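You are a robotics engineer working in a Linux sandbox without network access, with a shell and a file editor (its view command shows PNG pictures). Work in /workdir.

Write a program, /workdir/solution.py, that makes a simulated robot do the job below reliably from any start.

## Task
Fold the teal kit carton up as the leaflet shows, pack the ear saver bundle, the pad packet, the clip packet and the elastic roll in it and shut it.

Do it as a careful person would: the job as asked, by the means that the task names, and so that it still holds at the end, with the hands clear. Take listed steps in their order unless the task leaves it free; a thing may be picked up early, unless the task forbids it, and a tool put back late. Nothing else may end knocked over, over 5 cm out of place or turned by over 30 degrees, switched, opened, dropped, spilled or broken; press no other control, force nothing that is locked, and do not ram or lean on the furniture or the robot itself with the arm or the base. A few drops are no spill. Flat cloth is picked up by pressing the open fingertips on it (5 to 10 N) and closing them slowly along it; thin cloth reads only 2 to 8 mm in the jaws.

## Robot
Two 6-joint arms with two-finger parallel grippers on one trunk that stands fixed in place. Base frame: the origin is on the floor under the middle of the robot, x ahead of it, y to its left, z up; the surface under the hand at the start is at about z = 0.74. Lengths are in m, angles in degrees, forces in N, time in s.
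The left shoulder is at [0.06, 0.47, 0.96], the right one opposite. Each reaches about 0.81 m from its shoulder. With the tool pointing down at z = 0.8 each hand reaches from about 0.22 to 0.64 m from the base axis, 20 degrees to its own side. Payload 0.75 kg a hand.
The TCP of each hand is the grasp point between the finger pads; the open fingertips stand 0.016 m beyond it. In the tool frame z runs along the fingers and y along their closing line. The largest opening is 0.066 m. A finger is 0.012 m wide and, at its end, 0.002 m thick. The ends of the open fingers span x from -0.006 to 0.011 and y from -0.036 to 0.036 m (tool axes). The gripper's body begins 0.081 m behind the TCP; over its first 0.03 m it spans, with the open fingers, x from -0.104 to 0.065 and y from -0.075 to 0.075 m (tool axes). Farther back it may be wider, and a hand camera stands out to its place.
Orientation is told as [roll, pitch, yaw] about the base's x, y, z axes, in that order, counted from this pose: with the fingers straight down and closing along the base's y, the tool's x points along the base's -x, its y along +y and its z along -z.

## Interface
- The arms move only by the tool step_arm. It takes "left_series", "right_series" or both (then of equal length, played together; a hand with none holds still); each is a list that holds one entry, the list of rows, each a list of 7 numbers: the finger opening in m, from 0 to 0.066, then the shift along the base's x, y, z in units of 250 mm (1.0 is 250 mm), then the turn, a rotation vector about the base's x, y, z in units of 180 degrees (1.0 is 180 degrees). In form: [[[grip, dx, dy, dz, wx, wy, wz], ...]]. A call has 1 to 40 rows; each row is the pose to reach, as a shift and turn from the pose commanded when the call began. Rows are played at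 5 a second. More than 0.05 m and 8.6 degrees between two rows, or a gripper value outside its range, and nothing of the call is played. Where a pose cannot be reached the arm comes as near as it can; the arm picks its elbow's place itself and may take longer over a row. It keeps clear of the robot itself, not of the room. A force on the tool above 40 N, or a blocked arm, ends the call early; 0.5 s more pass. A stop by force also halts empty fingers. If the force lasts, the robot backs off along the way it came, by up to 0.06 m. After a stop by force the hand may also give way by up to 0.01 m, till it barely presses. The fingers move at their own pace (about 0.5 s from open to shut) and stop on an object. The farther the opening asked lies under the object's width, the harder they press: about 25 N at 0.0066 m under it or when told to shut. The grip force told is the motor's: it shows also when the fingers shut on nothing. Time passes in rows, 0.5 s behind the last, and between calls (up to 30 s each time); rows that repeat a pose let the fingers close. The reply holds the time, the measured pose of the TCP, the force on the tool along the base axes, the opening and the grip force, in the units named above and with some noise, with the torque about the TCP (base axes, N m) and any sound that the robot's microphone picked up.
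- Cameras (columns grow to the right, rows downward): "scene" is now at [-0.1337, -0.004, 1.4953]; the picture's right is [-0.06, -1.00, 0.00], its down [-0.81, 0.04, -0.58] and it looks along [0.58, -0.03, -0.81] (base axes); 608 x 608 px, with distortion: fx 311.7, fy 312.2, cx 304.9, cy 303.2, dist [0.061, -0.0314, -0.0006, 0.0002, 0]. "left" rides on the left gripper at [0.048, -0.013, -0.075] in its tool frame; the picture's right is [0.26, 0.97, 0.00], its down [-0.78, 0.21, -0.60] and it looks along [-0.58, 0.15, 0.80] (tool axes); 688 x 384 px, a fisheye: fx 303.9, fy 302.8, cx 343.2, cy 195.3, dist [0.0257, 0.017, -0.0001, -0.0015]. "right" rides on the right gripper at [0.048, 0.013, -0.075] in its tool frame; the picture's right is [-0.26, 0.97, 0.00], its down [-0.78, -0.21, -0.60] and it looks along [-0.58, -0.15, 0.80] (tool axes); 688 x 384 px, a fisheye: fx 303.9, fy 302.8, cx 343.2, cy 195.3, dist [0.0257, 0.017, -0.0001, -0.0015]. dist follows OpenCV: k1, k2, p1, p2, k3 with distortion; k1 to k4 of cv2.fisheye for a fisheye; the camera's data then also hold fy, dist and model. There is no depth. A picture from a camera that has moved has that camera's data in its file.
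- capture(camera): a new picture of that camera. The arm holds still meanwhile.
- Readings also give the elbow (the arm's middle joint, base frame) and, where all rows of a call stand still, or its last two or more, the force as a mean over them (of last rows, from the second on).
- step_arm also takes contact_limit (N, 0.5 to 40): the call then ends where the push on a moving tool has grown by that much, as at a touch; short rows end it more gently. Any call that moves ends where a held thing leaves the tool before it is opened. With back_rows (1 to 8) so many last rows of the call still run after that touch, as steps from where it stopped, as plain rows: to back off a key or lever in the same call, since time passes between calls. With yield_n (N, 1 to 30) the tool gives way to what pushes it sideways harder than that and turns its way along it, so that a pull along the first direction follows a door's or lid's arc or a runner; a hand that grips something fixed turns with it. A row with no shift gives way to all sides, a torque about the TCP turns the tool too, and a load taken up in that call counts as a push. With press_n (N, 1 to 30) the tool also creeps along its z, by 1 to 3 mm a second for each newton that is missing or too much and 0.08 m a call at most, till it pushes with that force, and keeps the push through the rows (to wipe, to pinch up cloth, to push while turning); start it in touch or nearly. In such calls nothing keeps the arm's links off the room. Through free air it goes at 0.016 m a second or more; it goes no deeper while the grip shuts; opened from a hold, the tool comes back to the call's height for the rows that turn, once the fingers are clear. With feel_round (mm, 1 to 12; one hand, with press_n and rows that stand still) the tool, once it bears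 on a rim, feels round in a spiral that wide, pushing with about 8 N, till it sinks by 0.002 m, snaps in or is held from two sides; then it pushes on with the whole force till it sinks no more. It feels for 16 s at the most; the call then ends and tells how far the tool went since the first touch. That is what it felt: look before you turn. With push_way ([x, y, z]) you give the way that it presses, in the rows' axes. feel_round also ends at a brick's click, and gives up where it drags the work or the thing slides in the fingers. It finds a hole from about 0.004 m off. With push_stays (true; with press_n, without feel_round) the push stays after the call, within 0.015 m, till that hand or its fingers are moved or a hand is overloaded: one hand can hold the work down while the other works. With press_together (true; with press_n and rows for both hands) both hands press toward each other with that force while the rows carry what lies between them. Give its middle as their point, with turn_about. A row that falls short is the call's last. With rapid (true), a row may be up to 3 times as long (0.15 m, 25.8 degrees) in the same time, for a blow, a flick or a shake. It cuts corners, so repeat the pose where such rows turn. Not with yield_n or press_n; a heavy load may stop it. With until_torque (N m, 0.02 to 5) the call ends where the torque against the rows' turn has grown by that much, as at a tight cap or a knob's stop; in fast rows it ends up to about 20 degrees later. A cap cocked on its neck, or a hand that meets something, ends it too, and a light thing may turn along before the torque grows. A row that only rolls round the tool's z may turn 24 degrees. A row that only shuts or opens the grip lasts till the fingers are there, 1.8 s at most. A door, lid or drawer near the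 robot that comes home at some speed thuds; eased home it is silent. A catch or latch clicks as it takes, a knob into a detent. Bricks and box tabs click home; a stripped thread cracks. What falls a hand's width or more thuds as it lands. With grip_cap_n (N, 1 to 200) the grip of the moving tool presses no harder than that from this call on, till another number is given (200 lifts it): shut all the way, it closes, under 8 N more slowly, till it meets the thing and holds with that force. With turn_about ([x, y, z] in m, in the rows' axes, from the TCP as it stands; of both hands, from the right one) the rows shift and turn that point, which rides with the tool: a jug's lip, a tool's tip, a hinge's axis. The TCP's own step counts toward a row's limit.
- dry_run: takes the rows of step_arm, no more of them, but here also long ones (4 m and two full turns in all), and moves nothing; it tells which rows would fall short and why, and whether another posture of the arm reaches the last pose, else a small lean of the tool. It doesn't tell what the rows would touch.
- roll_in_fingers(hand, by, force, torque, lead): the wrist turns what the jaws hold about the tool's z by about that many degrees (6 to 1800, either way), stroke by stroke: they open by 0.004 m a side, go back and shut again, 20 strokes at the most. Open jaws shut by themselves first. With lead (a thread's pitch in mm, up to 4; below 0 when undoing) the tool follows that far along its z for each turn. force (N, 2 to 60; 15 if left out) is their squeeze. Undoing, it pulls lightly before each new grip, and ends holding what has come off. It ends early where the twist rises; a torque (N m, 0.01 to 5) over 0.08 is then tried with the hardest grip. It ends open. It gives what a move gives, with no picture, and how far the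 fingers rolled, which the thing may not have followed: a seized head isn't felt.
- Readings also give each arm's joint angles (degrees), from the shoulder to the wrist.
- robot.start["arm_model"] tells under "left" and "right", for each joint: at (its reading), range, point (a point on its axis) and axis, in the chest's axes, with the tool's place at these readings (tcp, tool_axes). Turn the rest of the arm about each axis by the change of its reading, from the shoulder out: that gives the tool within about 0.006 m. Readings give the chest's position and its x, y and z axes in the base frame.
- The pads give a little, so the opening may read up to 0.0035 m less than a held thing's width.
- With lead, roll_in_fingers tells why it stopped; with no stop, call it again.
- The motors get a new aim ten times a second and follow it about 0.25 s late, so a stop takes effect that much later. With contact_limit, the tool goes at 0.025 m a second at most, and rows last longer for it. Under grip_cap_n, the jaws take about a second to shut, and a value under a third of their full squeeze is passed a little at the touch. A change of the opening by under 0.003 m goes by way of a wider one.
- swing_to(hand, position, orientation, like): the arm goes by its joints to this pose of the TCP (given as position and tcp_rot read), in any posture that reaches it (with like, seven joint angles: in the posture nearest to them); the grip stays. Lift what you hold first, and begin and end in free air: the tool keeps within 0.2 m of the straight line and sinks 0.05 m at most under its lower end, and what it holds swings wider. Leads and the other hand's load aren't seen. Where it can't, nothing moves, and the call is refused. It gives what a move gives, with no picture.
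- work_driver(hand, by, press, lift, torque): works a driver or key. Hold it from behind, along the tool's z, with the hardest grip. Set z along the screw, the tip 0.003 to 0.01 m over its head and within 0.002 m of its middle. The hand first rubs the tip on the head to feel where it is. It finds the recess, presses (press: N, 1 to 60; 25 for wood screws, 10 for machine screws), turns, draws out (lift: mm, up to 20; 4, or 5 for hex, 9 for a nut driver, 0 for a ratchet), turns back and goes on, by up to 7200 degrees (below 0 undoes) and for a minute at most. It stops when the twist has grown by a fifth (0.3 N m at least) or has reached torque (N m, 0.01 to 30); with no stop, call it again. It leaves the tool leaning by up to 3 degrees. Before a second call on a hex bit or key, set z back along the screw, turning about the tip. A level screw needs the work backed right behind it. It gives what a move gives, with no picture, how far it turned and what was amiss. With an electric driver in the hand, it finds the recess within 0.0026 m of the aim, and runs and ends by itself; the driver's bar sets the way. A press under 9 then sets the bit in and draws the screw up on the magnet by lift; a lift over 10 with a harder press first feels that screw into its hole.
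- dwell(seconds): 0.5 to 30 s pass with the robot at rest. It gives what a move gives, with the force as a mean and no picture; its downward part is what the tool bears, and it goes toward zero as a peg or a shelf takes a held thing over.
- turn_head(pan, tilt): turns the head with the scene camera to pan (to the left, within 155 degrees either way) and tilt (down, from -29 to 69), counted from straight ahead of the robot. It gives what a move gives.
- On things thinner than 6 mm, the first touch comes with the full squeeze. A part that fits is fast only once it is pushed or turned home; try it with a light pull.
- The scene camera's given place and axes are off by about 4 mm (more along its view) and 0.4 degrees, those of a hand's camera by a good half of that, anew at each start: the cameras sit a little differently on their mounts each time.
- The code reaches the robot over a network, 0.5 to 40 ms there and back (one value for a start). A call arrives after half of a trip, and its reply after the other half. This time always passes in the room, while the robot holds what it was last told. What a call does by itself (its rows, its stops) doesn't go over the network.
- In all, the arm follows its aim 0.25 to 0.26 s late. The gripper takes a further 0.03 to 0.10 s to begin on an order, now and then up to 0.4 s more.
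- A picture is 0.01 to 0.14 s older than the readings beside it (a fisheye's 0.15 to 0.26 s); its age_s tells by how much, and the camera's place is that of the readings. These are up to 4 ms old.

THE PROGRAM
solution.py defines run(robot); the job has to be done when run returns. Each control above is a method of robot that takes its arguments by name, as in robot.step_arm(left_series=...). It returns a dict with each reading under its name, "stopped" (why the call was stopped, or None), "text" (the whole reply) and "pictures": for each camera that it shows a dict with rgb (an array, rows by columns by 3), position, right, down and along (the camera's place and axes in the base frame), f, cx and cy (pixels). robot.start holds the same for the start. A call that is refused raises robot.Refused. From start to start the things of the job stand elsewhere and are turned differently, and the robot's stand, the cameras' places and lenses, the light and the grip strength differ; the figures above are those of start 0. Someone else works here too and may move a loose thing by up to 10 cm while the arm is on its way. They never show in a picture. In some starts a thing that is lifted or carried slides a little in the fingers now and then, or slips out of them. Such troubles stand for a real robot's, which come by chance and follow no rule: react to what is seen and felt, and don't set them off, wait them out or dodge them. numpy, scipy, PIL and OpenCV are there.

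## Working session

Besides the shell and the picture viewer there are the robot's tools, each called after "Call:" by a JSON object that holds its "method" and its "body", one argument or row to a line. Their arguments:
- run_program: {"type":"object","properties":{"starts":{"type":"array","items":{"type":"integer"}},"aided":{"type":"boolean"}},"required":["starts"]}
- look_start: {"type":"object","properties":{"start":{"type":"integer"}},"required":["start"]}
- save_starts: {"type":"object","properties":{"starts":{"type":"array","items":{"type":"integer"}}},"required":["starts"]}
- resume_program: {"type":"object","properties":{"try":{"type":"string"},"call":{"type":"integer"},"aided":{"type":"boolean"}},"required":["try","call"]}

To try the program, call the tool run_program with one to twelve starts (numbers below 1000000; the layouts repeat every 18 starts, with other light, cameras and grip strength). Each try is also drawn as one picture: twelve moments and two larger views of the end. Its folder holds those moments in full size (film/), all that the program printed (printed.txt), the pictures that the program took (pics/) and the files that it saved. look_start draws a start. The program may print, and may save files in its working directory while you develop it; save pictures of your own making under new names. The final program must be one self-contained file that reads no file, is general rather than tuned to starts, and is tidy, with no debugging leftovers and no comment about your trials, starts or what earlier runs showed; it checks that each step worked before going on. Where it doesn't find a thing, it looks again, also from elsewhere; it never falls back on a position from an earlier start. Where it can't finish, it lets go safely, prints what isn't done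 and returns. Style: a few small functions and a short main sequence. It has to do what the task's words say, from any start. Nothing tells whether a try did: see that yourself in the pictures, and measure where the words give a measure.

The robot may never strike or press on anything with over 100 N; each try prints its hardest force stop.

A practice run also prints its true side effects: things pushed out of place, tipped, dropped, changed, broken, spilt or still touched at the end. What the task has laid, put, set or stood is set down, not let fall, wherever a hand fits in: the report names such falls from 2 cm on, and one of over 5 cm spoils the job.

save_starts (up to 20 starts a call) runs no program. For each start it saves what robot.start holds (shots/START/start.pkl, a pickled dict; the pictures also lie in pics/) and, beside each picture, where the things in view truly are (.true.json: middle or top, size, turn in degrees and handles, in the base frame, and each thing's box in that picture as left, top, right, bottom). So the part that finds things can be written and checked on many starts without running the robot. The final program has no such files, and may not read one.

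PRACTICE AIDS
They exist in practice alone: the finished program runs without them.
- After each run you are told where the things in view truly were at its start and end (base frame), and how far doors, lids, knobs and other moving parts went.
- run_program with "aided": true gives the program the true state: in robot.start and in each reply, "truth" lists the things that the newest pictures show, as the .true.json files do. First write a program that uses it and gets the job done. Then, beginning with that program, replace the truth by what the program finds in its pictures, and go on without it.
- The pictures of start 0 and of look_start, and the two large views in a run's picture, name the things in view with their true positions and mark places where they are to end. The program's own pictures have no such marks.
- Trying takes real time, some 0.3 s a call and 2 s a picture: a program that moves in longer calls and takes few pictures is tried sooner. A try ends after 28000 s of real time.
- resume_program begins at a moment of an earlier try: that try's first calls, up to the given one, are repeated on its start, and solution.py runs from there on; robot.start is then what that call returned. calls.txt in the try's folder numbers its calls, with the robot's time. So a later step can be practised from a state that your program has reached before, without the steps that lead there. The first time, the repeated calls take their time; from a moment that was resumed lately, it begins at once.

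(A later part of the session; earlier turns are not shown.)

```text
truly, at the start (base frame, m): teal kit carton middle [0.467, -0.305, 0.741], turned 160.0 degrees; ear saver bundle middle [0.326, 0.008, 0.75], turned -115.0 degrees; teal kit carton inside top [0.466, -0.306, 0.743], turned 160.0 degrees; pad packet middle [0.608, 0.105, 0.751], turned -16.0 degrees; clip packet middle [0.49, 0.074, 0.751], turned 0.0 degrees; elastic roll middle [0.497, -0.011, 0.75], turned -36.0 degrees; teal kit carton back wall middle [0.423, -0.425, 0.741], turned to -0.0 degrees (shut 90.0, open 0.0); teal kit carton left back ear middle [0.539, -0.467, 0.741], turned to 0.0 degrees (shut 90.0, open 0.0); teal kit carton left side middle [0.583, -0.347, 0.741], turned to 0.0 degrees (shut 90.0, open 0.0); teal kit carton right back ear middle [0.308, -0.382, 0.741], turned to 0.0 degrees (shut 90.0, open 0.0); teal kit carton right side middle [0.351, -0.262, 0.741], turned to 0.0 degrees (shut 90.0, open 0.0); teal kit carton lid middle [0.38, -0.54, 0.741], turned to 0.0 degrees (shut 90.0, open 0.0); teal kit carton front wall middle [0.511, -0.184, 0.741], turned to -0.0 degrees (shut 90.0, open 0.0); teal kit carton left lid wing middle [0.485, -0.583, 0.741], turned to 0.0 degrees (shut 90.0, open 0.0); teal kit carton right lid wing middle [0.273, -0.505, 0.741], turned to 0.0 degrees (shut 90.0, open 0.0); teal kit carton wall top middle [0.522, -0.156, 0.741], turned to -0.0 degrees (shut 90.0, open 0.0)
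truly, at the end (base frame, m): teal kit carton middle [0.367, -0.015, 0.741], turned 178.0 degrees; teal kit carton inside top [0.367, -0.017, 0.743], turned 178.0 degrees; wide pad middle [0.295, 0.37, 0.749], turned -94.0 degrees; wide pad middle [0.295, 0.44, 0.749], turned -87.0 degrees; temple pad middle [0.35, 0.43, 0.749], turned -93.0 degrees; temple pad middle [0.35, 0.365, 0.749], turned -86.0 degrees; wide pad middle [0.295, 0.3, 0.749], turned -88.0 degrees; chin guard middle [0.441, 0.34, 0.747], turned -88.0 degrees; wide pad middle [0.295, 0.23, 0.749], turned -85.0 degrees; shield visor middle [0.549, 0.341, 0.82], turned -93.0 degrees; teal kit carton back wall middle [0.363, -0.118, 0.768], turned to 87.8 degrees (shut 90.0, open 0.0); teal kit carton wall top middle [0.371, 0.083, 0.794], turned to 91.5 degrees (shut 90.0, open 0.0); teal kit carton front wall middle [0.371, 0.086, 0.768], turned to 89.5 degrees (shut 90.0, open 0.0); teal kit carton inner wall middle [0.371, 0.079, 0.768], turned to 87.7 degrees (shut 90.0, open 0.0); teal kit carton lid middle [0.367, -0.023, 0.791], turned to 94.2 degrees (shut 90.0, open 0.0); teal kit carton right lid wing middle [0.278, -0.016, 0.77], turned to 99.0 degrees (shut 90.0, open 0.0)
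truly, parts that move: teal kit carton back wall turns from 90 (shut) to 0 (open) degrees: -0 at the start, -3.5 to 90.5 on the way, 87.8 at the end; teal kit carton left back ear turns from 90 (shut) to 0 (open) degrees: 0 at the start, -20.9 to 172 on the way, 89.5 at the end; teal kit carton left side turns from 90 (shut) to 0 (open) degrees: 0 at the start, -0.1 to 145.4 on the way, 91.2 at the end; teal kit carton right back ear turns from 90 (shut) to 0 (open) degrees: 0 at the start, -32.1 to 172 on the way, 89.5 at the end; teal kit carton right side turns from 90 (shut) to 0 (open) degrees: 0 at the start, -0.2 to 149.1 on the way, 90.7 at the end; teal kit carton lid turns from 90 (shut) to 0 (open) degrees: 0 at the start, -1.5 to 94.2 on the way, 94.2 at the end; teal kit carton front wall turns from 90 (shut) to 0 (open) degrees: -0 at the start, -0 to 90.5 on the way, 89.5 at the end; teal kit carton left lid wing turns from 90 (shut) to 0 (open) degrees: 0 at the start, 0 to 169.3 on the way, 96.9 at the end

start 325: the program ran to its end; ended at 386 s after 237 calls; force stops 2, the hardest at 40 N; side effects: fs visor tipped; fs visor was pushed out of place; kit box is still touched; picture: runs/114_start325/film.png
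truly, at the start (base frame, m): teal kit carton middle [0.325, -0.341, 0.741], turned 161.0 degrees; ear saver bundle middle [0.492, 0.068, 0.75], turned 19.0 degrees; teal kit carton inside top [0.324, -0.343, 0.743], turned 161.0 degrees; pad packet middle [0.462, -0.049, 0.751], turned 45.0 degrees; clip packet middle [0.293, 0.063, 0.751], turned -95.0 degrees; elastic roll middle [0.337, -0.065, 0.75], turned -125.0 degrees; teal kit carton left side middle [0.442, -0.38, 0.741], turned to 0.0 degrees (shut 90.0, open 0.0); teal kit carton left back ear middle [0.401, -0.501, 0.741], turned to 0.0 degrees (shut 90.0, open 0.0); teal kit carton left front ear middle [0.482, -0.26, 0.741], turned to -0.0 degrees (shut 90.0, open 0.0); leaflet middle [0.692, -0.392, 0.873], turned -82.0 degrees; teal kit carton back wall middle [0.284, -0.463, 0.741], turned to -0.0 degrees (shut 90.0, open 0.0); teal kit carton front wall middle [0.366, -0.22, 0.741], turned to -0.0 degrees (shut 90.0, open 0.0); teal kit carton wall top middle [0.375, -0.191, 0.741], turned to -0.0 degrees (shut 90.0, open 0.0); teal kit carton inner wall middle [0.385, -0.163, 0.741], turned to -0.0 degrees (shut 90.0, open 0.0); wide pad middle [0.245, 0.23, 0.749], turned -85.0 degrees; teal kit carton right side middle [0.208, -0.302, 0.741], turned to 0.0 degrees (shut 90.0, open 0.0)
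truly, at the end (base frame, m): teal kit carton middle [0.425, -0.147, 0.741], turned 177.0 degrees; ear saver bundle middle [0.549, 0.16, 0.75], turned -75.0 degrees; teal kit carton inside top [0.425, -0.149, 0.743], turned 177.0 degrees; pad packet middle [0.329, 0.251, 0.751], turned -91.0 degrees; clip packet middle [0.469, 0.141, 0.751], turned 1.0 degrees; elastic roll middle [0.332, 0.176, 0.75], turned -125.0 degrees; teal kit carton front wall middle [0.431, -0.019, 0.742], turned to 0.4 degrees (shut 90.0, open 0.0); teal kit carton wall top middle [0.433, 0.01, 0.742], turned to -0.0 degrees (shut 90.0, open 0.0); teal kit carton left back ear middle [0.541, -0.281, 0.744], turned to -0.3 degrees (shut 90.0, open 0.0); teal kit carton inner wall middle [0.434, 0.04, 0.742], turned to -0.0 degrees (shut 90.0, open 0.0); teal kit carton right front ear middle [0.308, -0.014, 0.742], turned to 0.4 degrees (shut 90.0, open 0.0); teal kit carton left front ear middle [0.554, -0.026, 0.744], turned to 0.1 degrees (shut 90.0, open 0.0); teal kit carton right side middle [0.302, -0.141, 0.742], turned to 0.2 degrees (shut 90.0, open 0.0); teal kit carton back wall middle [0.419, -0.276, 0.741], turned to 0.0 degrees (shut 90.0, open 0.0); teal kit carton left side middle [0.548, -0.153, 0.744], turned to 5.0 degrees (shut 90.0, open 0.0); teal kit carton left lid wing middle [0.525, -0.408, 0.742], turned to 0.1 degrees (shut 90.0, open 0.0)
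truly, parts that move: teal kit carton left side turns from 90 (shut) to 0 (open) degrees: 0 at the start, -0.1 to 5.6 on the way, 5 at the end; teal kit carton left back ear turns from 90 (shut) to 0 (open) degrees: 0 at the start, -0.3 to 3 on the way, -0.3 at the end; teal kit carton left front ear turns from 90 (shut) to 0 (open) degrees: -0 at the start, -0 to 0.1 on the way, 0.1 at the end; teal kit carton back wall turns from 90 (shut) to 0 (open) degrees: -0 at the start, -0.2 to -0 on the way, 0 at the end; teal kit carton front wall turns from 90 (shut) to 0 (open) degrees: -0 at the start, -0 to 0.4 on the way, 0.4 at the end; teal kit carton wall top turns from 90 (shut) to 0 (open) degrees: -0 at the start, -0 to -0 on the way, -0 at the end; teal kit carton inner wall turns from 90 (shut) to 0 (open) degrees: -0 at the start, -0 to -0 on the way, -0 at the end; teal kit carton right side turns from 90 (shut) to 0 (open) degrees: 0 at the start, 0 to 0.2 on the way, 0.2 at the end

start 328: the program ran to its end; ended at 936 s after 495 calls; force stops 5, the hardest at 41 N; side effects: none; picture: runs/114_start328/film.png
truly, at the start (base frame, m): teal kit carton middle [0.319, -0.191, 0.741], turned 176.0 degrees; ear saver bundle middle [0.409, 0.223, 0.75], turned -7.0 degrees; teal kit carton inside top [0.319, -0.193, 0.743], turned 176.0 degrees; pad packet middle [0.515, 0.031, 0.751], turned 90.0 degrees; clip packet middle [0.273, 0.116, 0.751], turned -52.0 degrees; elastic roll middle [0.437, 0.118, 0.75], turned 30.0 degrees; wide pad middle [0.245, 0.28, 0.749], turned -85.0 degrees; shield visor middle [0.499, 0.39, 0.82], turned -93.0 degrees; teal kit carton front wall middle [0.327, -0.063, 0.741], turned to -0.0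 degrees (shut 90.0, open 0.0); teal kit carton wall top middle [0.329, -0.034, 0.741], turned to -0.0 degrees (shut 90.0, open 0.0); chin guard middle [0.391, 0.39, 0.747], turned -88.0 degrees; teal kit carton inner wall middle [0.331, -0.004, 0.741], turned to 0.0 degrees (shut 90.0, open 0.0); teal kit carton left front ear middle [0.45, -0.072, 0.741], turned to -0.0 degrees (shut 90.0, open 0.0); wide pad middle [0.245, 0.35, 0.749], turned -88.0 degrees; teal kit carton left side middle [0.442, -0.199, 0.741], turned to 0.0 degrees (shut 90.0, open 0.0); teal kit carton right front ear middle [0.205, -0.056, 0.741], turned to -0.0 degrees (shut 90.0, open 0.0)
truly, at the end (base frame, m): teal kit carton middle [0.387, -0.016, 0.741], turned -179.0 degrees; teal kit carton inside top [0.387, -0.018, 0.743], turned -179.0 degrees; temple pad middle [0.3, 0.415, 0.749], turned -86.0 degrees; wide pad middle [0.245, 0.42, 0.749], turned -94.0 degrees; wide pad middle [0.245, 0.35, 0.749], turned -88.0 degrees; temple pad middle [0.3, 0.48, 0.749], turned -93.0 degrees; chin guard middle [0.391, 0.39, 0.747], turned -88.0 degrees; wide pad middle [0.245, 0.49, 0.749], turned -87.0 degrees; shield visor middle [0.499, 0.39, 0.82], turned -93.0 degrees; wide pad middle [0.245, 0.28, 0.749], turned -85.0 degrees; teal kit carton back wall middle [0.389, -0.119, 0.768], turned to 87.7 degrees (shut 90.0, open 0.0); teal kit carton wall top middle [0.385, 0.082, 0.795], turned to 89.5 degrees (shut 90.0, open 0.0); teal kit carton front wall middle [0.385, 0.085, 0.768], turned to 89.5 degrees (shut 90.0, open 0.0); teal kit carton inner wall middle [0.385, 0.078, 0.768], turned to 89.8 degrees (shut 90.0, open 0.0); teal kit carton lid flap middle [0.385, 0.074, 0.769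], turned to 86.6 degrees (shut 90.0, open 0.0); teal kit carton lid middle [0.387, -0.023, 0.793], turned to 93.2 degrees (shut 90.0, open 0.0)
truly, parts that move: teal kit carton front wall turns from 90 (shut) to 0 (open) degrees: -0 at the start, -0.1 to 90.5 on the way, 89.5 at the end; teal kit carton wall top turns from 90 (shut) to 0 (open) degrees: -0 at the start, -0.1 to 96.3 on the way, 89.5 at the end; teal kit carton inner wall turns from 90 (shut) to 0 (open) degrees: 0 at the start, -0.1 to 109.8 on the way, 89.8 at the end; teal kit carton left front ear turns from 90 (shut) to 0 (open) degrees: -0 at the start, -18.8 to 151.9 on the way, 89.6 at the end; teal kit carton left side turns from 90 (shut) to 0 (open) degrees: 0 at the start, -0.1 to 144.7 on the way, 89.4 at the end; teal kit carton right front ear turns from 90 (shut) to 0 (open) degrees: -0 at the start, -35.7 to 152.5 on the way, 89.6 at the end; teal kit carton lid turns from 90 (shut) to 0 (open) degrees: 0 at the start, -1.6 to 93.2 on the way, 93.2 at the end; teal kit carton back wall turns from 90 (shut) to 0 (open) degrees: -0 at the start, -1.4 to 90.5 on the way, 87.7 at the end

start 345: the program ran to its end; ended at 919 s after 470 calls; force stops 0; side effects: none; picture: runs/114_start345/film.png
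truly, at the start (base frame, m): teal kit carton middle [0.389, -0.296, 0.741], turned 169.0 degrees; ear saver bundle middle [0.234, 0.028, 0.75], turned -80.0 degrees; teal kit carton inside top [0.389, -0.298, 0.743], turned 169.0 degrees; pad packet middle [0.474, 0.028, 0.751], turned -176.0 degrees; clip packet middle [0.318, 0.253, 0.751], turned -86.0 degrees; elastic roll middle [0.369, 0.02, 0.75], turned 156.0 degrees; teal kit carton right side middle [0.269, -0.272, 0.741], turned to 0.0 degrees (shut 90.0, open 0.0); teal kit carton inner wall middle [0.426, -0.112, 0.741], turned to 0.0 degrees (shut 90.0, open 0.0); teal kit carton back wall middle [0.364, -0.422, 0.741], turned to -0.0 degrees (shut 90.0, open 0.0); teal kit carton right back ear middle [0.244, -0.397, 0.741], turned to 0.0 degrees (shut 90.0, open 0.0); teal kit carton front wall middle [0.415, -0.17, 0.741], turned to -0.0 degrees (shut 90.0, open 0.0); teal kit carton right front ear middle [0.294, -0.147, 0.741], turned to -0.0 degrees (shut 90.0, open 0.0); teal kit carton wall top middle [0.421, -0.141, 0.741], turned to -0.0 degrees (shut 90.0, open 0.0); teal kit carton left side middle [0.51, -0.32, 0.741], turned to 0.0 degrees (shut 90.0, open 0.0); teal kit carton left back ear middle [0.485, -0.445, 0.741], turned to 0.0 degrees (shut 90.0, open 0.0); teal kit carton left front ear middle [0.535, -0.195, 0.741], turned to -0.0 degrees (shut 90.0, open 0.0)
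truly, at the end (base frame, m): teal kit carton middle [0.367, -0.018, 0.741], turned 179.0 degrees; teal kit carton inside top [0.367, -0.02, 0.743], turned 179.0 degrees; shield visor middle [0.449, 0.391, 0.82], turned -93.0 degrees; chin guard middle [0.341, 0.39, 0.747], turned -88.0 degrees; temple pad middle [0.25, 0.415, 0.749], turned -86.0 degrees; temple pad middle [0.25, 0.48, 0.749], turned -93.0 degrees; teal kit carton right back ear middle [0.298, -0.116, 0.768], turned to 89.5 degrees (shut 90.0, open 0.0); teal kit carton back wall middle [0.365, -0.121, 0.768], turned to 87.8 degrees (shut 90.0, open 0.0); teal kit carton wall top middle [0.368, 0.08, 0.794], turned to 92.6 degrees (shut 90.0, open 0.0); teal kit carton front wall middle [0.368, 0.084, 0.768], turned to 89.5 degrees (shut 90.0, open 0.0); teal kit carton inner wall middle [0.368, 0.076, 0.768], turned to 86.6 degrees (shut 90.0, open 0.0); leaflet middle [0.687, -0.304, 0.873], turned -101.0 degrees; teal kit carton lid middle [0.367, -0.025, 0.792], turned to 93.6 degrees (shut 90.0, open 0.0); teal kit carton right lid wing middle [0.278, -0.021, 0.771], turned to 98.0 degrees (shut 90.0, open 0.0); teal kit carton right side middle [0.27, -0.017, 0.768], turned to 89.5 degrees (shut 90.0, open 0.0)
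truly, parts that move: teal kit carton right side turns from 90 (shut) to 0 (open) degrees: 0 at the start, 0 to 148.3 on the way, 89.5 at the end; teal kit carton inner wall turns from 90 (shut) to 0 (open) degrees: 0 at the start, -0.1 to 109.5 on the way, 86.6 at the end; teal kit carton back wall turns from 90 (shut) to 0 (open) degrees: -0 at the start, -3.4 to 90.5 on the way, 87.8 at the end; teal kit carton right back ear turns from 90 (shut) to 0 (open) degrees: 0 at the start, -28.5 to 172 on the way, 89.5 at the end; teal kit carton front wall turns from 90 (shut) to 0 (open) degrees: -0 at the start, -0 to 90.5 on the way, 89.5 at the end; teal kit carton right front ear turns from 90 (shut) to 0 (open) degrees: -0 at the start, -28.1 to 150 on the way, 89.6 at the end; teal kit carton wall top turns from 90 (shut) to 0 (open) degrees: -0 at the start, -0.1 to 93 on the way, 92.6 at the end; teal kit carton left side turns from 90 (shut) to 0 (open) degrees: 0 at the start, -0.1 to 142.6 on the way, 89.6 at the end

start 347: the program ran to its end; ended at 345 s after 221 calls; force stops 1, the hardest at 40 N; side effects: kit box is still touched; picture: runs/114_start347/film.png
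truly, at the start (base frame, m): teal kit carton middle [0.374, -0.347, 0.741], turned 174.0 degrees; ear saver bundle middle [0.441, 0.112, 0.75], turned -64.0 degrees; teal kit carton inside top [0.374, -0.349, 0.743], turned 174.0 degrees; pad packet middle [0.442, -0.023, 0.751], turned -1.0 degrees; clip packet middle [0.54, -0.014, 0.751], turned -126.0 degrees; elastic roll middle [0.345, -0.071, 0.75], turned 86.0 degrees; teal kit carton left side middle [0.496, -0.361, 0.741], turned to 0.0 degrees (shut 90.0, open 0.0); teal kit carton front wall middle [0.388, -0.22, 0.741], turned to -0.0 degrees (shut 90.0, open 0.0); teal kit carton left front ear middle [0.51, -0.234, 0.741], turned to -0.0 degrees (shut 90.0, open 0.0); teal kit carton wall top middle [0.391, -0.19, 0.741], turned to -0.0 degrees (shut 90.0, open 0.0); teal kit carton back wall middle [0.36, -0.475, 0.741], turned to -0.0 degrees (shut 90.0, open 0.0); teal kit carton right side middle [0.252, -0.334, 0.741], turned to 0.0 degrees (shut 90.0, open 0.0); teal kit carton inner wall middle [0.395, -0.161, 0.741], turned to -0.0 degrees (shut 90.0, open 0.0); teal kit carton left back ear middle [0.482, -0.488, 0.741], turned to 0.0 degrees (shut 90.0, open 0.0); teal kit carton right front ear middle [0.266, -0.207, 0.741], turned to -0.0 degrees (shut 90.0, open 0.0); teal kit carton right back ear middle [0.238, -0.461, 0.741], turned to 0.0 degrees (shut 90.0, open 0.0)
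truly, at the end (base frame, m): teal kit carton middle [0.422, -0.158, 0.741], turned -179.0 degrees; ear saver bundle middle [0.398, 0.204, 0.75], turned -91.0 degrees; teal kit carton inside top [0.423, -0.159, 0.743], turned -179.0 degrees; pad packet middle [0.558, 0.145, 0.751], turned -60.0 degrees; clip packet middle [0.481, 0.151, 0.751], turned -62.0 degrees; elastic roll middle [0.327, 0.172, 0.75], turned 26.0 degrees; teal kit carton front wall middle [0.419, -0.029, 0.742], turned to 0.4 degrees (shut 90.0, open 0.0); teal kit carton wall top middle [0.418, 0.001, 0.742], turned to 0.0 degrees (shut 90.0, open 0.0); teal kit carton inner wall middle [0.418, 0.03, 0.742], turned to -0.0 degrees (shut 90.0, open 0.0); teal kit carton left back ear middle [0.549, -0.282, 0.742], turned to 0.0 degrees (shut 90.0, open 0.0); teal kit carton left front ear middle [0.542, -0.027, 0.742], turned to 0.2 degrees (shut 90.0, open 0.0); teal kit carton right front ear middle [0.296, -0.033, 0.742], turned to 0.3 degrees (shut 90.0, open 0.0); teal kit carton back wall middle [0.426, -0.286, 0.741], turned to -0.0 degrees (shut 90.0, open 0.0); teal kit carton left side middle [0.546, -0.154, 0.742], turned to 1.7 degrees (shut 90.0, open 0.0); teal kit carton right side middle [0.299, -0.161, 0.742], turned to 0.2 degrees (shut 90.0, open 0.0); teal kit carton left lid wing middle [0.542, -0.409, 0.742], turned to 0.1 degrees (shut 90.0, open 0.0)
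truly, parts that move: teal kit carton left side turns from 90 (shut) to 0 (open) degrees: 0 at the start, -0.1 to 1.9 on the way, 1.7 at the end; teal kit carton front wall turns from 90 (shut) to 0 (open) degrees: -0 at the start, -0 to 0.4 on the way, 0.4 at the end; teal kit carton left front ear turns from 90 (shut) to 0 (open) degrees: -0 at the start, -0 to 0.2 on the way, 0.2 at the end; teal kit carton wall top turns from 90 (shut) to 0 (open) degrees: -0 at the start, -0 to -0 on the way, 0 at the end; teal kit carton back wall turns from 90 (shut) to 0 (open) degrees: -0 at the start, -0.2 to -0 on the way, -0 at the end; teal kit carton right side turns from 90 (shut) to 0 (open) degrees: 0 at the start, 0 to 0.2 on the way, 0.2 at the end; teal kit carton inner wall turns from 90 (shut) to 0 (open) degrees: -0 at the start, -0 to -0 on the way, -0 at the end; teal kit carton left back ear turns from 90 (shut) to 0 (open) degrees: 0 at the start, 0 to 3.7 on the way, 0 at the end

start 351: the program ran to its end; ended at 896 s after 470 calls; force stops 3, the hardest at 40 N; side effects: none; picture: runs/114_start351/film.png
truly, at the start (base frame, m): teal kit carton middle [0.416, -0.192, 0.741], turned 147.0 degrees; ear saver bundle middle [0.381, 0.146, 0.75], turned -176.0 degrees; teal kit carton inside top [0.415, -0.194, 0.743], turned 147.0 degrees; pad packet middle [0.519, 0.286, 0.751], turned 116.0 degrees; clip packet middle [0.238, 0.269, 0.751], turned -61.0 degrees; elastic roll middle [0.574, 0.088, 0.75], turned -160.0 degrees; teal kit carton right side middle [0.313, -0.125, 0.741], turned to 0.0 degrees (shut 90.0, open 0.0); teal kit carton right front ear middle [0.383, -0.018, 0.741], turned to -0.0 degrees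 (shut 90.0, open 0.0); teal kit carton right back ear middle [0.243, -0.232, 0.741], turned to 0.0 degrees (shut 90.0, open 0.0); teal kit carton front wall middle [0.486, -0.085, 0.741], turned to -0.0 degrees (shut 90.0, open 0.0); shield visor middle [0.499, 0.491, 0.82], turned -93.0 degrees; teal kit carton wall top middle [0.503, -0.06, 0.741], turned to -0.0 degrees (shut 90.0, open 0.0); wide pad middle [0.245, 0.38, 0.749], turned -85.0 degrees; teal kit carton back wall middle [0.346, -0.3, 0.741], turned to -0.0 degrees (shut 90.0, open 0.0); teal kit carton inner wall middle [0.519, -0.035, 0.741], turned to 0.0 degrees (shut 90.0, open 0.0); chin guard middle [0.391, 0.49, 0.747], turned -88.0 degrees
truly, at the end (base frame, m): teal kit carton middle [0.375, 0.002, 0.741], turned -177.0 degrees; teal kit carton inside top [0.375, 0.001, 0.743], turned -177.0 degrees; wide pad middle [0.245, 0.38, 0.749], turned -85.0 degrees; wide pad middle [0.245, 0.45, 0.749], turned -88.0 degrees; temple pad middle [0.3, 0.515, 0.749], turned -86.0 degrees; wide pad middle [0.245, 0.52, 0.749], turned -94.0 degrees; chin guard middle [0.391, 0.49, 0.747], turned -88.0 degrees; shield visor middle [0.499, 0.491, 0.82], turned -93.0 degrees; temple pad middle [0.3, 0.58, 0.749], turned -93.0 degrees; wide pad middle [0.245, 0.59, 0.749], turned -87.0 degrees; teal kit carton wall top middle [0.37, 0.101, 0.795], turned to 87.3 degrees (shut 90.0, open 0.0); teal kit carton front wall middle [0.37, 0.104, 0.768], turned to 89.5 degrees (shut 90.0, open 0.0); teal kit carton inner wall middle [0.37, 0.097, 0.769], turned to 91.9 degrees (shut 90.0, open 0.0); teal kit carton back wall middle [0.38, -0.1, 0.768], turned to 87.7 degrees (shut 90.0, open 0.0); teal kit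 carton lid middle [0.375, -0.005, 0.792], turned to 93.7 degrees (shut 90.0, open 0.0); teal kit carton right lid wing middle [0.284, -0.006, 0.771], turned to 92.0 degrees (shut 90.0, open 0.0)
truly, parts that move: teal kit carton right side turns from 90 (shut) to 0 (open) degrees: 0 at the start, -0.1 to 149.1 on the way, 91 at the end; teal kit carton right front ear turns from 90 (shut) to 0 (open) degrees: -0 at the start, -31.5 to 150.8 on the way, 89.6 at the end; teal kit carton right back ear turns from 90 (shut) to 0 (open) degrees: 0 at the start, -32 to 172 on the way, 90 at the end; teal kit carton front wall turns from 90 (shut) to 0 (open) degrees: -0 at the start, -0 to 90.5 on the way, 89.5 at the end; teal kit carton wall top turns from 90 (shut) to 0 (open) degrees: -0 at the start, -0.1 to 93.8 on the way, 87.3 at the end; teal kit carton back wall turns from 90 (shut) to 0 (open) degrees: -0 at the start, -2.7 to 90.5 on the way, 87.7 at the end; teal kit carton inner wall turns from 90 (shut) to 0 (open) degrees: 0 at the start, -0.1 to 109.5 on the way, 91.9 at the end; teal kit carton lid turns from 90 (shut) to 0 (open) degrees: 0 at the start, -1.7 to 93.7 on the way, 93.7 at the end

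start 353: the program ran to its end; ended at 891 s after 444 calls; force stops 1, the hardest at 40 N; side effects: none; picture: runs/114_start353/film.png
truly, at the start (base frame, m): teal kit carton middle [0.391, -0.295, 0.741], turned -172.0 degrees; ear saver bundle middle [0.412, 0.113, 0.75], turned 125.0 degrees; teal kit carton inside top [0.391, -0.297, 0.743], turned -172.0 degrees; pad packet middle [0.528, 0.105, 0.751], turned -135.0 degrees; clip packet middle [0.264, 0.209, 0.751], turned -22.0 degrees; elastic roll middle [0.288, 0.068, 0.75], turned -68.0 degrees; teal kit carton front wall middle [0.373, -0.168, 0.741], turned to -0.0 degrees (shut 90.0, open 0.0); teal kit carton wall top middle [0.369, -0.139, 0.741], turned to -0.0 degrees (shut 90.0, open 0.0); teal kit carton inner wall middle [0.365, -0.11, 0.741], turned to 0.0 degrees (shut 90.0, open 0.0); teal kit carton right front ear middle [0.252, -0.186, 0.741], turned to -0.0 degrees (shut 90.0, open 0.0); teal kit carton left front ear middle [0.495, -0.153, 0.741], turned to -0.0 degrees (shut 90.0, open 0.0); teal kit carton right side middle [0.269, -0.312, 0.741], turned to 0.0 degrees (shut 90.0, open 0.0); teal kit carton left side middle [0.513, -0.279, 0.741], turned to 0.0 degrees (shut 90.0, open 0.0); teal kit carton back wall middle [0.408, -0.423, 0.741], turned to -0.0 degrees (shut 90.0, open 0.0); wide pad middle [0.245, 0.28, 0.749], turned -85.0 degrees; leaflet middle [0.66, -0.273, 0.873], turned -92.0 degrees
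truly, at the end (base frame, m): teal kit carton middle [0.367, -0.015, 0.741], turned 179.0 degrees; teal kit carton inside top [0.367, -0.016, 0.743], turned 179.0 degrees; temple pad middle [0.3, 0.415, 0.749], turned -86.0 degrees; wide pad middle [0.245, 0.42, 0.749], turned -94.0 degrees; wide pad middle [0.245, 0.35, 0.749], turned -88.0 degrees; temple pad middle [0.3, 0.48, 0.749], turned -93.0 degrees; wide pad middle [0.245, 0.49, 0.749], turned -87.0 degrees; chin guard middle [0.391, 0.39, 0.747], turned -88.0 degrees; wide pad middle [0.245, 0.28, 0.749], turned -85.0 degrees; shield visor middle [0.499, 0.39, 0.82], turned -93.0 degrees; teal kit carton back wall middle [0.365, -0.117, 0.768], turned to 87.8 degrees (shut 90.0, open 0.0); teal kit carton wall top middle [0.369, 0.084, 0.795], turned to 84.8 degrees (shut 90.0, open 0.0); teal kit carton front wall middle [0.369, 0.087, 0.768], turned to 89.5 degrees (shut 90.0, open 0.0); teal kit carton inner wall middle [0.369, 0.08, 0.769], turned to 94.4 degrees (shut 90.0, open 0.0); teal kit carton lid flap middle [0.369, 0.075, 0.77], turned to 86.8 degrees (shut 90.0, open 0.0); leaflet middle [0.684, -0.273, 0.873], turned -93.0 degrees
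truly, parts that move: teal kit carton front wall turns from 90 (shut) to 0 (open) degrees: -0 at the start, -0.1 to 90.5 on the way, 89.5 at the end; teal kit carton wall top turns from 90 (shut) to 0 (open) degrees: -0 at the start, -0.1 to 86.3 on the way, 84.8 at the end; teal kit carton inner wall turns from 90 (shut) to 0 (open) degrees: 0 at the start, -0.1 to 108.7 on the way, 94.4 at the end; teal kit carton right front ear turns from 90 (shut) to 0 (open) degrees: -0 at the start, -27.8 to 151.8 on the way, 89.6 at the end; teal kit carton left front ear turns from 90 (shut) to 0 (open) degrees: -0 at the start, -18 to 150.6 on the way, 89.6 at the end; teal kit carton right side turns from 90 (shut) to 0 (open) degrees: 0 at the start, -0.1 to 148.1 on the way, 90.4 at the end; teal kit carton left side turns from 90 (shut) to 0 (open) degrees: 0 at the start, -0.1 to 144.3 on the way, 89.4 at the end; teal kit carton back wall turns from 90 (shut) to 0 (open) degrees: -0 at the start, -0.7 to 90.5 on the way, 87.8 at the end

start 357: the program ran to its end; ended at 977 s after 524 calls; force stops 3, the hardest at 40 N; side effects: none; picture: runs/114_start357/film.png
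truly, at the start (base frame, m): teal kit carton middle [0.357, -0.235, 0.741], turned -154.0 degrees; ear saver bundle middle [0.251, 0.267, 0.75], turned 177.0 degrees; teal kit carton inside top [0.358, -0.237, 0.743], turned -154.0 degrees; pad packet middle [0.485, 0.066, 0.751], turned -44.0 degrees; clip packet middle [0.224, 0.069, 0.751], turned -82.0 degrees; elastic roll middle [0.505, -0.046, 0.75], turned 139.0 degrees; teal kit carton left side middle [0.468, -0.18, 0.741], turned to 0.0 degrees (shut 90.0, open 0.0); teal kit carton back wall middle [0.414, -0.35, 0.741], turned to -0.0 degrees (shut 90.0, open 0.0); teal kit carton left back ear middle [0.524, -0.295, 0.741], turned to 0.0 degrees (shut 90.0, open 0.0); teal kit carton front wall middle [0.3, -0.12, 0.741], turned to -0.0 degrees (shut 90.0, open 0.0); teal kit carton left front ear middle [0.411, -0.066, 0.741], turned to -0.0 degrees (shut 90.0, open 0.0); teal kit carton wall top middle [0.287, -0.094, 0.741], turned to -0.0 degrees (shut 90.0, open 0.0); teal kit carton right side middle [0.247, -0.29, 0.741], turned to 0.0 degrees (shut 90.0, open 0.0); leaflet middle [0.692, -0.163, 0.873], turned -98.0 degrees; teal kit carton inner wall middle [0.274, -0.067, 0.741], turned to 0.0 degrees (shut 90.0, open 0.0); teal kit carton right back ear middle [0.304, -0.404, 0.741], turned to 0.0 degrees (shut 90.0, open 0.0)
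truly, at the end (base frame, m): teal kit carton middle [0.385, -0.003, 0.741], turned 179.0 degrees; teal kit carton inside top [0.385, -0.004, 0.743], turned 179.0 degrees; shield visor middle [0.449, 0.44, 0.82], turned -93.0 degrees; chin guard middle [0.341, 0.44, 0.747], turned -88.0 degrees; temple pad middle [0.25, 0.465, 0.749], turned -86.0 degrees; temple pad middle [0.25, 0.53, 0.749], turned -93.0 degrees; teal kit carton wall top middle [0.386, 0.096, 0.794], turned to 92.6 degrees (shut 90.0, open 0.0); teal kit carton back wall middle [0.384, -0.105, 0.768], turned to 87.8 degrees (shut 90.0, open 0.0); teal kit carton front wall middle [0.386, 0.099, 0.768], turned to 89.5 degrees (shut 90.0, open 0.0); teal kit carton inner wall middle [0.386, 0.092, 0.768], turned to 86.7 degrees (shut 90.0, open 0.0); teal kit carton lid middle [0.385, -0.01, 0.791], turned to 94.2 degrees (shut 90.0, open 0.0); teal kit carton right lid wing middle [0.297, -0.006, 0.77], turned to 100.5 degrees (shut 90.0, open 0.0); teal kit carton right side middle [0.289, -0.002, 0.768], turned to 91.1 degrees (shut 90.0, open 0.0)
truly, parts that move: teal kit carton left side turns from 90 (shut) to 0 (open) degrees: 0 at the start, -0.1 to 139.9 on the way, 90.6 at the end; teal kit carton back wall turns from 90 (shut) to 0 (open) degrees: -0 at the start, -3.4 to 90.5 on the way, 87.8 at the end; teal kit carton left back ear turns from 90 (shut) to 0 (open) degrees: 0 at the start, -8.5 to 172 on the way, 89.5 at the end; teal kit carton front wall turns from 90 (shut) to 0 (open) degrees: -0 at the start, -0 to 90.8 on the way, 89.5 at the end; teal kit carton left front ear turns from 90 (shut) to 0 (open) degrees: -0 at the start, -8.3 to 153.2 on the way, 89.6 at the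 end; teal kit carton wall top turns from 90 (shut) to 0 (open) degrees: -0 at the start, -0.1 to 93 on the way, 92.6 at the end; teal kit carton right side turns from 90 (shut) to 0 (open) degrees: 0 at the start, -0.1 to 149 on the way, 91.1 at the end; teal kit carton inner wall turns from 90 (shut) to 0 (open) degrees: 0 at the start, -0.1 to 109.2 on the way, 86.7 at the end

start 358: the program ran to its end; ended at 888 s after 460 calls; force stops 3, the hardest at 40 N; side effects: none; picture: runs/114_start358/film.png
truly, at the start (base frame, m): teal kit carton middle [0.319, -0.16, 0.741], turned 172.0 degrees; ear saver bundle middle [0.297, 0.149, 0.75], turned -81.0 degrees; teal kit carton inside top [0.319, -0.162, 0.743], turned 172.0 degrees; pad packet middle [0.541, 0.161, 0.751], turned -109.0 degrees; clip packet middle [0.338, 0.27, 0.751], turned -143.0 degrees; elastic roll middle [0.408, 0.134, 0.75], turned -61.0 degrees; wide pad middle [0.245, 0.33, 0.749], turned -85.0 degrees; teal kit carton front wall middle [0.338, -0.033, 0.741], turned to -0.0 degrees (shut 90.0, open 0.0); teal kit carton right front ear middle [0.216, -0.016, 0.741], turned to -0.0 degrees (shut 90.0, open 0.0); teal kit carton wall top middle [0.342, -0.003, 0.741], turned to -0.0 degrees (shut 90.0, open 0.0); shield visor middle [0.499, 0.44, 0.82], turned -93.0 degrees; teal kit carton inner wall middle [0.346, 0.026, 0.741], turned to 0.0 degrees (shut 90.0, open 0.0); wide pad middle [0.245, 0.4, 0.749], turned -88.0 degrees; teal kit carton right side middle [0.197, -0.142, 0.741], turned to 0.0 degrees (shut 90.0, open 0.0); chin guard middle [0.391, 0.44, 0.747], turned -88.0 degrees; teal kit carton left front ear middle [0.459, -0.052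, 0.741], turned to -0.0 degrees (shut 90.0, open 0.0)
truly, at the end (base frame, m): teal kit carton middle [0.37, -0.021, 0.741], turned 176.0 degrees; teal kit carton inside top [0.369, -0.023, 0.743], turned 176.0 degrees; wide pad middle [0.245, 0.4, 0.749], turned -88.0 degrees; temple pad middle [0.3, 0.465, 0.749], turned -86.0 degrees; wide pad middle [0.245, 0.33, 0.749], turned -85.0 degrees; wide pad middle [0.245, 0.47, 0.749], turned -94.0 degrees; chin guard middle [0.391, 0.44, 0.747], turned -88.0 degrees; shield visor middle [0.499, 0.44, 0.82], turned -93.0 degrees; temple pad middle [0.3, 0.53, 0.749], turned -93.0 degrees; wide pad middle [0.245, 0.54, 0.749], turned -87.0 degrees; teal kit carton back wall middle [0.362, -0.124, 0.768], turned to 87.7 degrees (shut 90.0, open 0.0); teal kit carton wall top middle [0.377, 0.077, 0.795], turned to 86.6 degrees (shut 90.0, open 0.0); teal kit carton front wall middle [0.377, 0.08, 0.768], turned to 89.5 degrees (shut 90.0, open 0.0); teal kit carton inner wall middle [0.377, 0.073, 0.769], turned to 92.6 degrees (shut 90.0, open 0.0); leaflet middle [0.684, -0.335, 0.873], turned -91.0 degrees; teal kit carton lid middle [0.369, -0.028, 0.793], turned to 93.3 degrees (shut 90.0, open 0.0)
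truly, parts that move: teal kit carton front wall turns from 90 (shut) to 0 (open) degrees: -0 at the start, -0 to 90.5 on the way, 89.5 at the end; teal kit carton right front ear turns from 90 (shut) to 0 (open) degrees: -0 at the start, -31.3 to 150.7 on the way, 89.6 at the end; teal kit carton wall top turns from 90 (shut) to 0 (open) degrees: -0 at the start, -0.1 to 96.5 on the way, 86.6 at the end; teal kit carton inner wall turns from 90 (shut) to 0 (open) degrees: 0 at the start, -0.1 to 105.4 on the way, 92.6 at the end; teal kit carton right side turns from 90 (shut) to 0 (open) degrees: 0 at the start, 0 to 149.1 on the way, 90.6 at the end; teal kit carton left front ear turns from 90 (shut) to 0 (open) degrees: -0 at the start, -15.1 to 150 on the way, 89.5 at the end; teal kit carton lid turns from 90 (shut) to 0 (open) degrees: 0 at the start, -1.6 to 93.3 on the way, 93.3 at the end; teal kit carton left lid wing turns from 90 (shut) to 0 (open) degrees: 0 at the start, -0.1 to 172 on the way, 99 at the end
```

```bash
cd /workdir; ls; cat runs/114_start325/out.txt | head -150
```

```text
H.pkl
cal7.pkl
cam.py
cl.py
cv.py
dry.py
ed.py
ex.py
ex_front.py
fork0.py
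geo0.py
head.py
lay.py
lg.py
lib0.py
lib1.py
lib2.py
lj.py
looks.pkl
m1.py
m2.py
m3.py
mk.py
mk.sh
mkb.py
mkov.py
mkset.py
mont.py
mv.py
old
op.py
op2.py
ov
pics
pt.py
pv.py
q.py
rl.py
rp.py
runs
sc.py
shots
sm.py
solution.py
src
start0
t.py
t1.py
t2.py
tp.py
vis0.py
vt.py
cal [0.6 1.2 1.3 0.9 2.1 3.2 1.2 1.6 3.  2.5 1.6 1.7 1. ] [-0.1 -0.1  0.2 -0.7 -0.8 -1. ] [-1.5 -0.3  0.6  2.7  0.3  4. ]
cal [0.4 1.2 1.3 1.  2.1 3.1 1.2 1.7 3.1 2.  1.6 1.6 0.9] [-0.1 -0.1  0.2 -0.7 -0.8 -1. ] [-1.5 -0.3  0.6  2.7  0.3  4. ]
== mark 1 call 33 t 52.1 C325,-341,741/161/0
   ear  495,68/18 s0.50 err 3,-1/-1 z10
   pad  462,-52/48 s0.47 err 0,-3/3 z11
   clip 295,62/82 s0.46 err 2,-1/-3 z11
   elas 335,-68/0 s0.50 err -2,-3/0 z10
== mark 2 call 39 t 54.2 
move ear saver bundle left yaw 18 roll 19 lean 0 to 0.550 0.160 -75
   ear  490,65/18 s0.45 err -2,-3/-1 z10
44 at part l e-1,0,-1 F0 g43.9/0 
45 carried l e-1,0,0 F0 g0.0/0 
  part not seen
   ear  490,125/16 s0.50 err 3,0/1 z10
move ear saver bundle left yaw 16 roll 0 lean 0 to 0.550 0.160 -75
   ear  488,122/16 s0.47 err 1,-3/1 z10
56 at part l e0,0,1 F-2 g43.9/0 
58 carried l e0,-2,5 F0 g23.2/14 
   ear  548,157/-75 s0.46 err -1,-3/0 z10
move pad packet right yaw 48 roll 0 lean 0 to 0.365 0.035 0
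   pad  462,-52/46 s0.45 err 0,-3/1 z11
69 at part r e3,2,7 F1 g66.0/0 
71 carried r e1,0,7 F-1 g46.5/14 
   pad  362,37/0 s0.48 err -1,-4/1 z11
move elastic roll left yaw 270 roll -9 lean 0 to 0.335 0.175 -90
   elas 337,-65/270 s0.67 err 0,0/0 z10
82 at part l e1,-1,1 F-1 g66.0/0 
84 carried l e-1,-1,-2 F-3 g49.9/14 
   elas 332,175/-90 s0.68 err 1,-1/0 z10
move pad packet left yaw 0 roll 0 lean 0 to 0.330 0.250 -90
   pad  362,37/0 s0.50 err -1,-4/1 z11
94 at part l e0,0,0 F0 g65.8/0 
96 carried l e0,1,-1 F-3 g46.5/14 
   pad  330,250/-90 s0.50 err 1,-1/1 z11
move clip packet left yaw 262 roll 0 lean 0 to 0.470 0.140 0
   clip 292,62/264 s0.48 err -1,-1/-1 z11
106 at part l e1,1,2 F-1 g59.5/0 
108 carried l e0,0,3 F0 g38.9/14 
   clip 470,137/0 s0.50 err 1,-4/-1 z11
== mark 3 call 115 t 193.2 
118 see 322,-343/161.0 err -3,-2/-0.0
120 hold r e-2,-2,-1 F5 g0.0/14 
121 slid r e-2,-1,-2 F5 g0.0/14 C393,-147,741/161/0
125 see 389,-151/160.5 err -3,-3/-0.5
128 see 390,-151/160.5 err -2,-3/-0.5
130 hold l e0,3,-1 F7 g0.0/4 C392,-149,741/161/0
133 see 390,-152/160.3 err -2,-3/-0.7
135 hold r e-4,-2,-1 F13 g0.0/13 
STOP 12 stopped in row 4 (right hand): the force on the tool passed its limit at 40 N (t
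STOP 12 stopped in row 8 (right hand): the force on the tool passed its limit at 40 N (t
144 slid r e0,-1,-1 F14 g0.0/1 C426,-146,741/175/0
148 see 425,-149/174.8 err -1,-3/-0.2
151 see 424,-150/174.8 err -1,-4/-0.2
155 see 424,-149/174.8 err -1,-3/-0.2
158 edge -0.6 r e2,-1,0 F-4 g48.6/1 
160 grip r e-3,-3,-1 F4 g46.6/18 C423,-146,742/175/0
STOP 25 stopped in row 8 (right hand): the held thing left the tool; the commanded pose 
165 bent r e1,1,2 F-1 g38.2/0 C425,-146,741/176/0
167 free r e0,0,-1 F0 g48.1/0 
169 see 423,-150/175.4 err -2,-4/-0.6 ls=1(0)
172 see 423,-149/175.3 err -2,-3/-0.7
175 edge -0.9 r e3,-1,0 F-2 g48.4/1 
177 grip r e-2,-2,-1 F9 g46.5/17 C423,-146,741/175/0
STOP 23 stopped in row 7 (right hand): the held thing left the tool; the commanded pose 
182 bent r e-1,0,0 F-2 g38.2/0 C425,-146,741/176/0
184 free r e0,0,0 F-1 g48.1/0 
186 see 422,-149/175.9 err -2,-3/-0.1 ls=1(0)
189 see 423,-149/175.8 err -1,-3/-0.2
192 edge -0.9 r e3,-1,1 F-2 g48.6/1 
194 grip r e-2,-2,-1 F4 g46.5/18 C423,-146,741/176/0
STOP 24 stopped in row 7 (right hand): the held thing left the tool; the commanded pose 
199 bent r e0,-1,0 F-1 g37.9/0 C425,-147,741/177/0
201 free r e0,-1,-1 F-2 g48.0/0 
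203 see 422,-150/176.2 err -2,-3/-0.8 ls=1(0)
206 see 423,-150/176.1 err -1,-3/-0.9
209 edge -0.8 r e2,-2,2 F-2 g48.4/1 lbe=3 
211 grip r e-3,-3,-1 F4 g46.5/17 lbe=0 C422,-147,742/176/0
STOP 25 stopped in row 8 (right hand): the held thing left the tool; the commanded pose 
216 bent r e0,0,1 F0 g38.1/0 C425,-147,741/177/0
218 free r e0,0,0 F-2 g48.1/0 
220 see 423,-150/176.6 err -2,-3/-0.4 ls=1(0)
223 see 423,-150/176.6 err -2,-3/-0.4
226 edge -1.0 r e3,0,1 F-2 g48.4/1 
228 grip r e-2,-2,-1 F4 g46.5/18 C423,-147,741/177/0
STOP 25 stopped in row 8 (right hand): the held thing left the tool; the commanded pose 
233 bent r e1,1,0 F-2 g37.9/0 ls=5 C425,-148,741/177/0
235 free r e-1,-2,-1 F-3 g47.9/0 
237 see 422,-151/176.8 err -3,-4/-0.2 ls=5(5)
FAILED a side wall would not bend
```

```bash
cd /workdir; cat runs/114_start347/out.txt | head -150; wc -l src/*
```

```text
cal [0.5 0.6 0.8 0.7 0.4 0.9 0.5 1.3 2.7 1.3 1.1 2.9 2.9] [1.  0.1 0.3 0.2 1.6 4.6] [ 0.2  0.3 -0.2  2.  -2.6 -0.7]
cal [0.6 0.7 0.8 0.6 0.3 0.9 0.5 1.3 2.8 1.3 1.1 3.  3. ] [1.  0.1 0.3 0.2 1.6 4.6] [ 0.2  0.3 -0.2  2.  -2.6 -0.7]
== mark 1 call 33 t 51.4 C374,-347,741/174/0
   ear  442,118/-62 s0.36 err 2,6/2 z10
   pad  450,-18/0 s0.43 err 8,5/1 z11
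   clip 545,-7/52 s0.46 err 5,7/-2 z11
   elas 348,-68/0 s0.44 err 3,3/0 z10
== mark 2 call 39 t 53.5 
move ear saver bundle left yaw -62 roll 0 lean 0 to 0.395 0.210 -90
   ear  440,120/-62 s0.46 err -1,8/2 z10
44 at part l e1,-1,1 F-1 g44.1/0 
46 carried l e0,0,-2 F-3 g23.1/15 
   ear  398,210/-90 s0.47 err -1,6/1 z10
move clip packet left yaw 322 roll 0 lean 30 to 0.480 0.160 30
   clip 542,-5/326 s0.55 err 2,9/-88 z11
56 at part l e1,0,2 F-1 g65.9/0 
58 carried l e1,-2,-2 F-4 g54.6/15 
   clip 480,160/30 s0.57 err -1,9/-88 z11
move pad packet left yaw 0 roll 14 lean 0 to 0.555 0.150 -60
   pad  445,-15/-2 s0.49 err 3,8/-1 z11
68 at part l e0,-1,1 F0 g65.9/0 
70 carried l e1,0,2 F1 g48.3/16 
   pad  558,155/-60 s0.48 err -0,10/0 z11
move elastic roll left yaw 260 roll -9 lean 0 to 0.325 0.175 -90
  part not seen
   elas 350,-65/260 s0.51 err 5,6/0 z10
move elastic roll left yaw 260 roll -9 lean 0 to 0.325 0.175 -90
  part not seen
   elas 348,-65/260 s0.49 err 3,6/0 z10
move elastic roll left yaw 690 roll 9 lean 0 to 0.325 0.175 -90
   elas 350,-68/690 s0.65 err 5,3/0 z10
92 at part l e0,0,2 F0 g65.9/0 
94 carried l e0,-1,-3 F-4 g48.9/14 
  part not seen
   elas 327,178/690 s0.53 err 0,6/0 z10
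== mark 3 call 103 t 156.9 
106 see 381,-341/174.3 err 7,6/0.3
108 hold r e0,-1,-1 F7 g0.0/16 
109 slid r e-2,0,-2 F7 g0.0/16 C408,-160,741/174/0
113 see 413,-155/174.3 err 5,5/0.3
116 see 414,-154/174.3 err 6,6/0.3
118 hold l e0,0,0 F6 g0.0/9 
121 see 414,-155/174.4 err 6,6/0.4
123 hold r e-3,-2,-1 F15 g0.0/15 
STOP 5 stopped in row 4 (right hand): the force on the tool passed its limit at 40 N (t
128 slid r e0,-2,-2 F12 g0.0/0 C420,-158,741/179/0
132 see 425,-152/179.4 err 5,6/0.4
135 see 425,-152/179.4 err 5,6/0.4
139 see 425,-152/179.5 err 5,6/0.5
142 edge -2.0 r e1,-1,2 F-2 g48.5/0 
144 grip r e-3,-2,-2 F4 g46.6/16 C418,-157,741/178/0
STOP 24 stopped in row 7 (right hand): the held thing left the tool; the commanded pose 
149 bent r e0,1,0 F-1 g38.0/0 C420,-157,741/179/0
151 free r e1,-1,1 F-1 g48.1/0 
153 see 425,-152/180.2 err 5,5/1.2 ls=-0(0)
156 see 425,-151/180.2 err 5,6/1.2
159 edge -2.1 r e2,-1,1 F-2 g48.3/1 
161 grip r e-3,-2,-2 F3 g46.6/18 
STOP 25 stopped in row 7 (right hand): the held thing left the tool; the commanded pose 
166 bent r e-1,0,0 F-1 g37.8/0 
168 free r e0,0,1 F-2 g47.9/0 
170 see 425,-152/180.7 err 5,5/0.7 ls=1(1)
173 see 425,-151/180.7 err 5,6/0.7
176 edge -2.4 r e2,-1,2 F-1 g48.3/1 lbe=2 
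178 grip r e-3,-2,-2 F2 g46.6/17 lbe=0 
STOP 26 stopped in row 8 (right hand): the held thing left the tool; the commanded pose 
183 bent r e-1,1,1 F0 g38.2/0 
185 free r e0,1,1 F-1 g48.3/0 
187 see 425,-152/181.1 err 4,5/1.1 ls=-0(0)
190 see 426,-151/181.2 err 5,6/1.2
193 edge -2.4 r e2,-1,2 F-2 g48.3/0 
195 grip r e-2,-3,-2 F3 g46.6/17 
STOP 24 stopped in row 7 (right hand): the held thing left the tool; the commanded pose 
200 bent r e-2,0,0 F0 g38.0/0 C422,-157,741/181/0
202 free r e0,1,1 F-2 g48.1/0 
204 see 426,-151/181.6 err 4,6/0.6 ls=1(1)
207 see 427,-152/181.7 err 5,5/0.7
210 edge -2.4 r e2,-1,2 F-1 g48.5/1 lbe=3 
212 grip r e-3,-2,-2 F3 g46.6/17 lbe=0 C420,-157,742/180/0
STOP 24 stopped in row 7 (right hand): the held thing left the tool; the commanded pose 
217 bent r e-1,0,0 F-1 g38.2/0 ls=2 C423,-158,741/181/0
219 free r e0,-1,1 F-1 g48.3/0 
221 see 427,-152/182.2 err 5,6/1.2 ls=1(2)
FAILED a side wall would not bend
  276 src/a_arm.py
  131 src/b_carton.py
   40 src/b_kit.py
  278 src/c_see.py
  131 src/d_bench.py
  547 src/e_fold.py
  193 src/f_pack.py
   81 src/f_shut.py
   28 src/g_main.py
   62 src/x_debug.py
 1767 total
```

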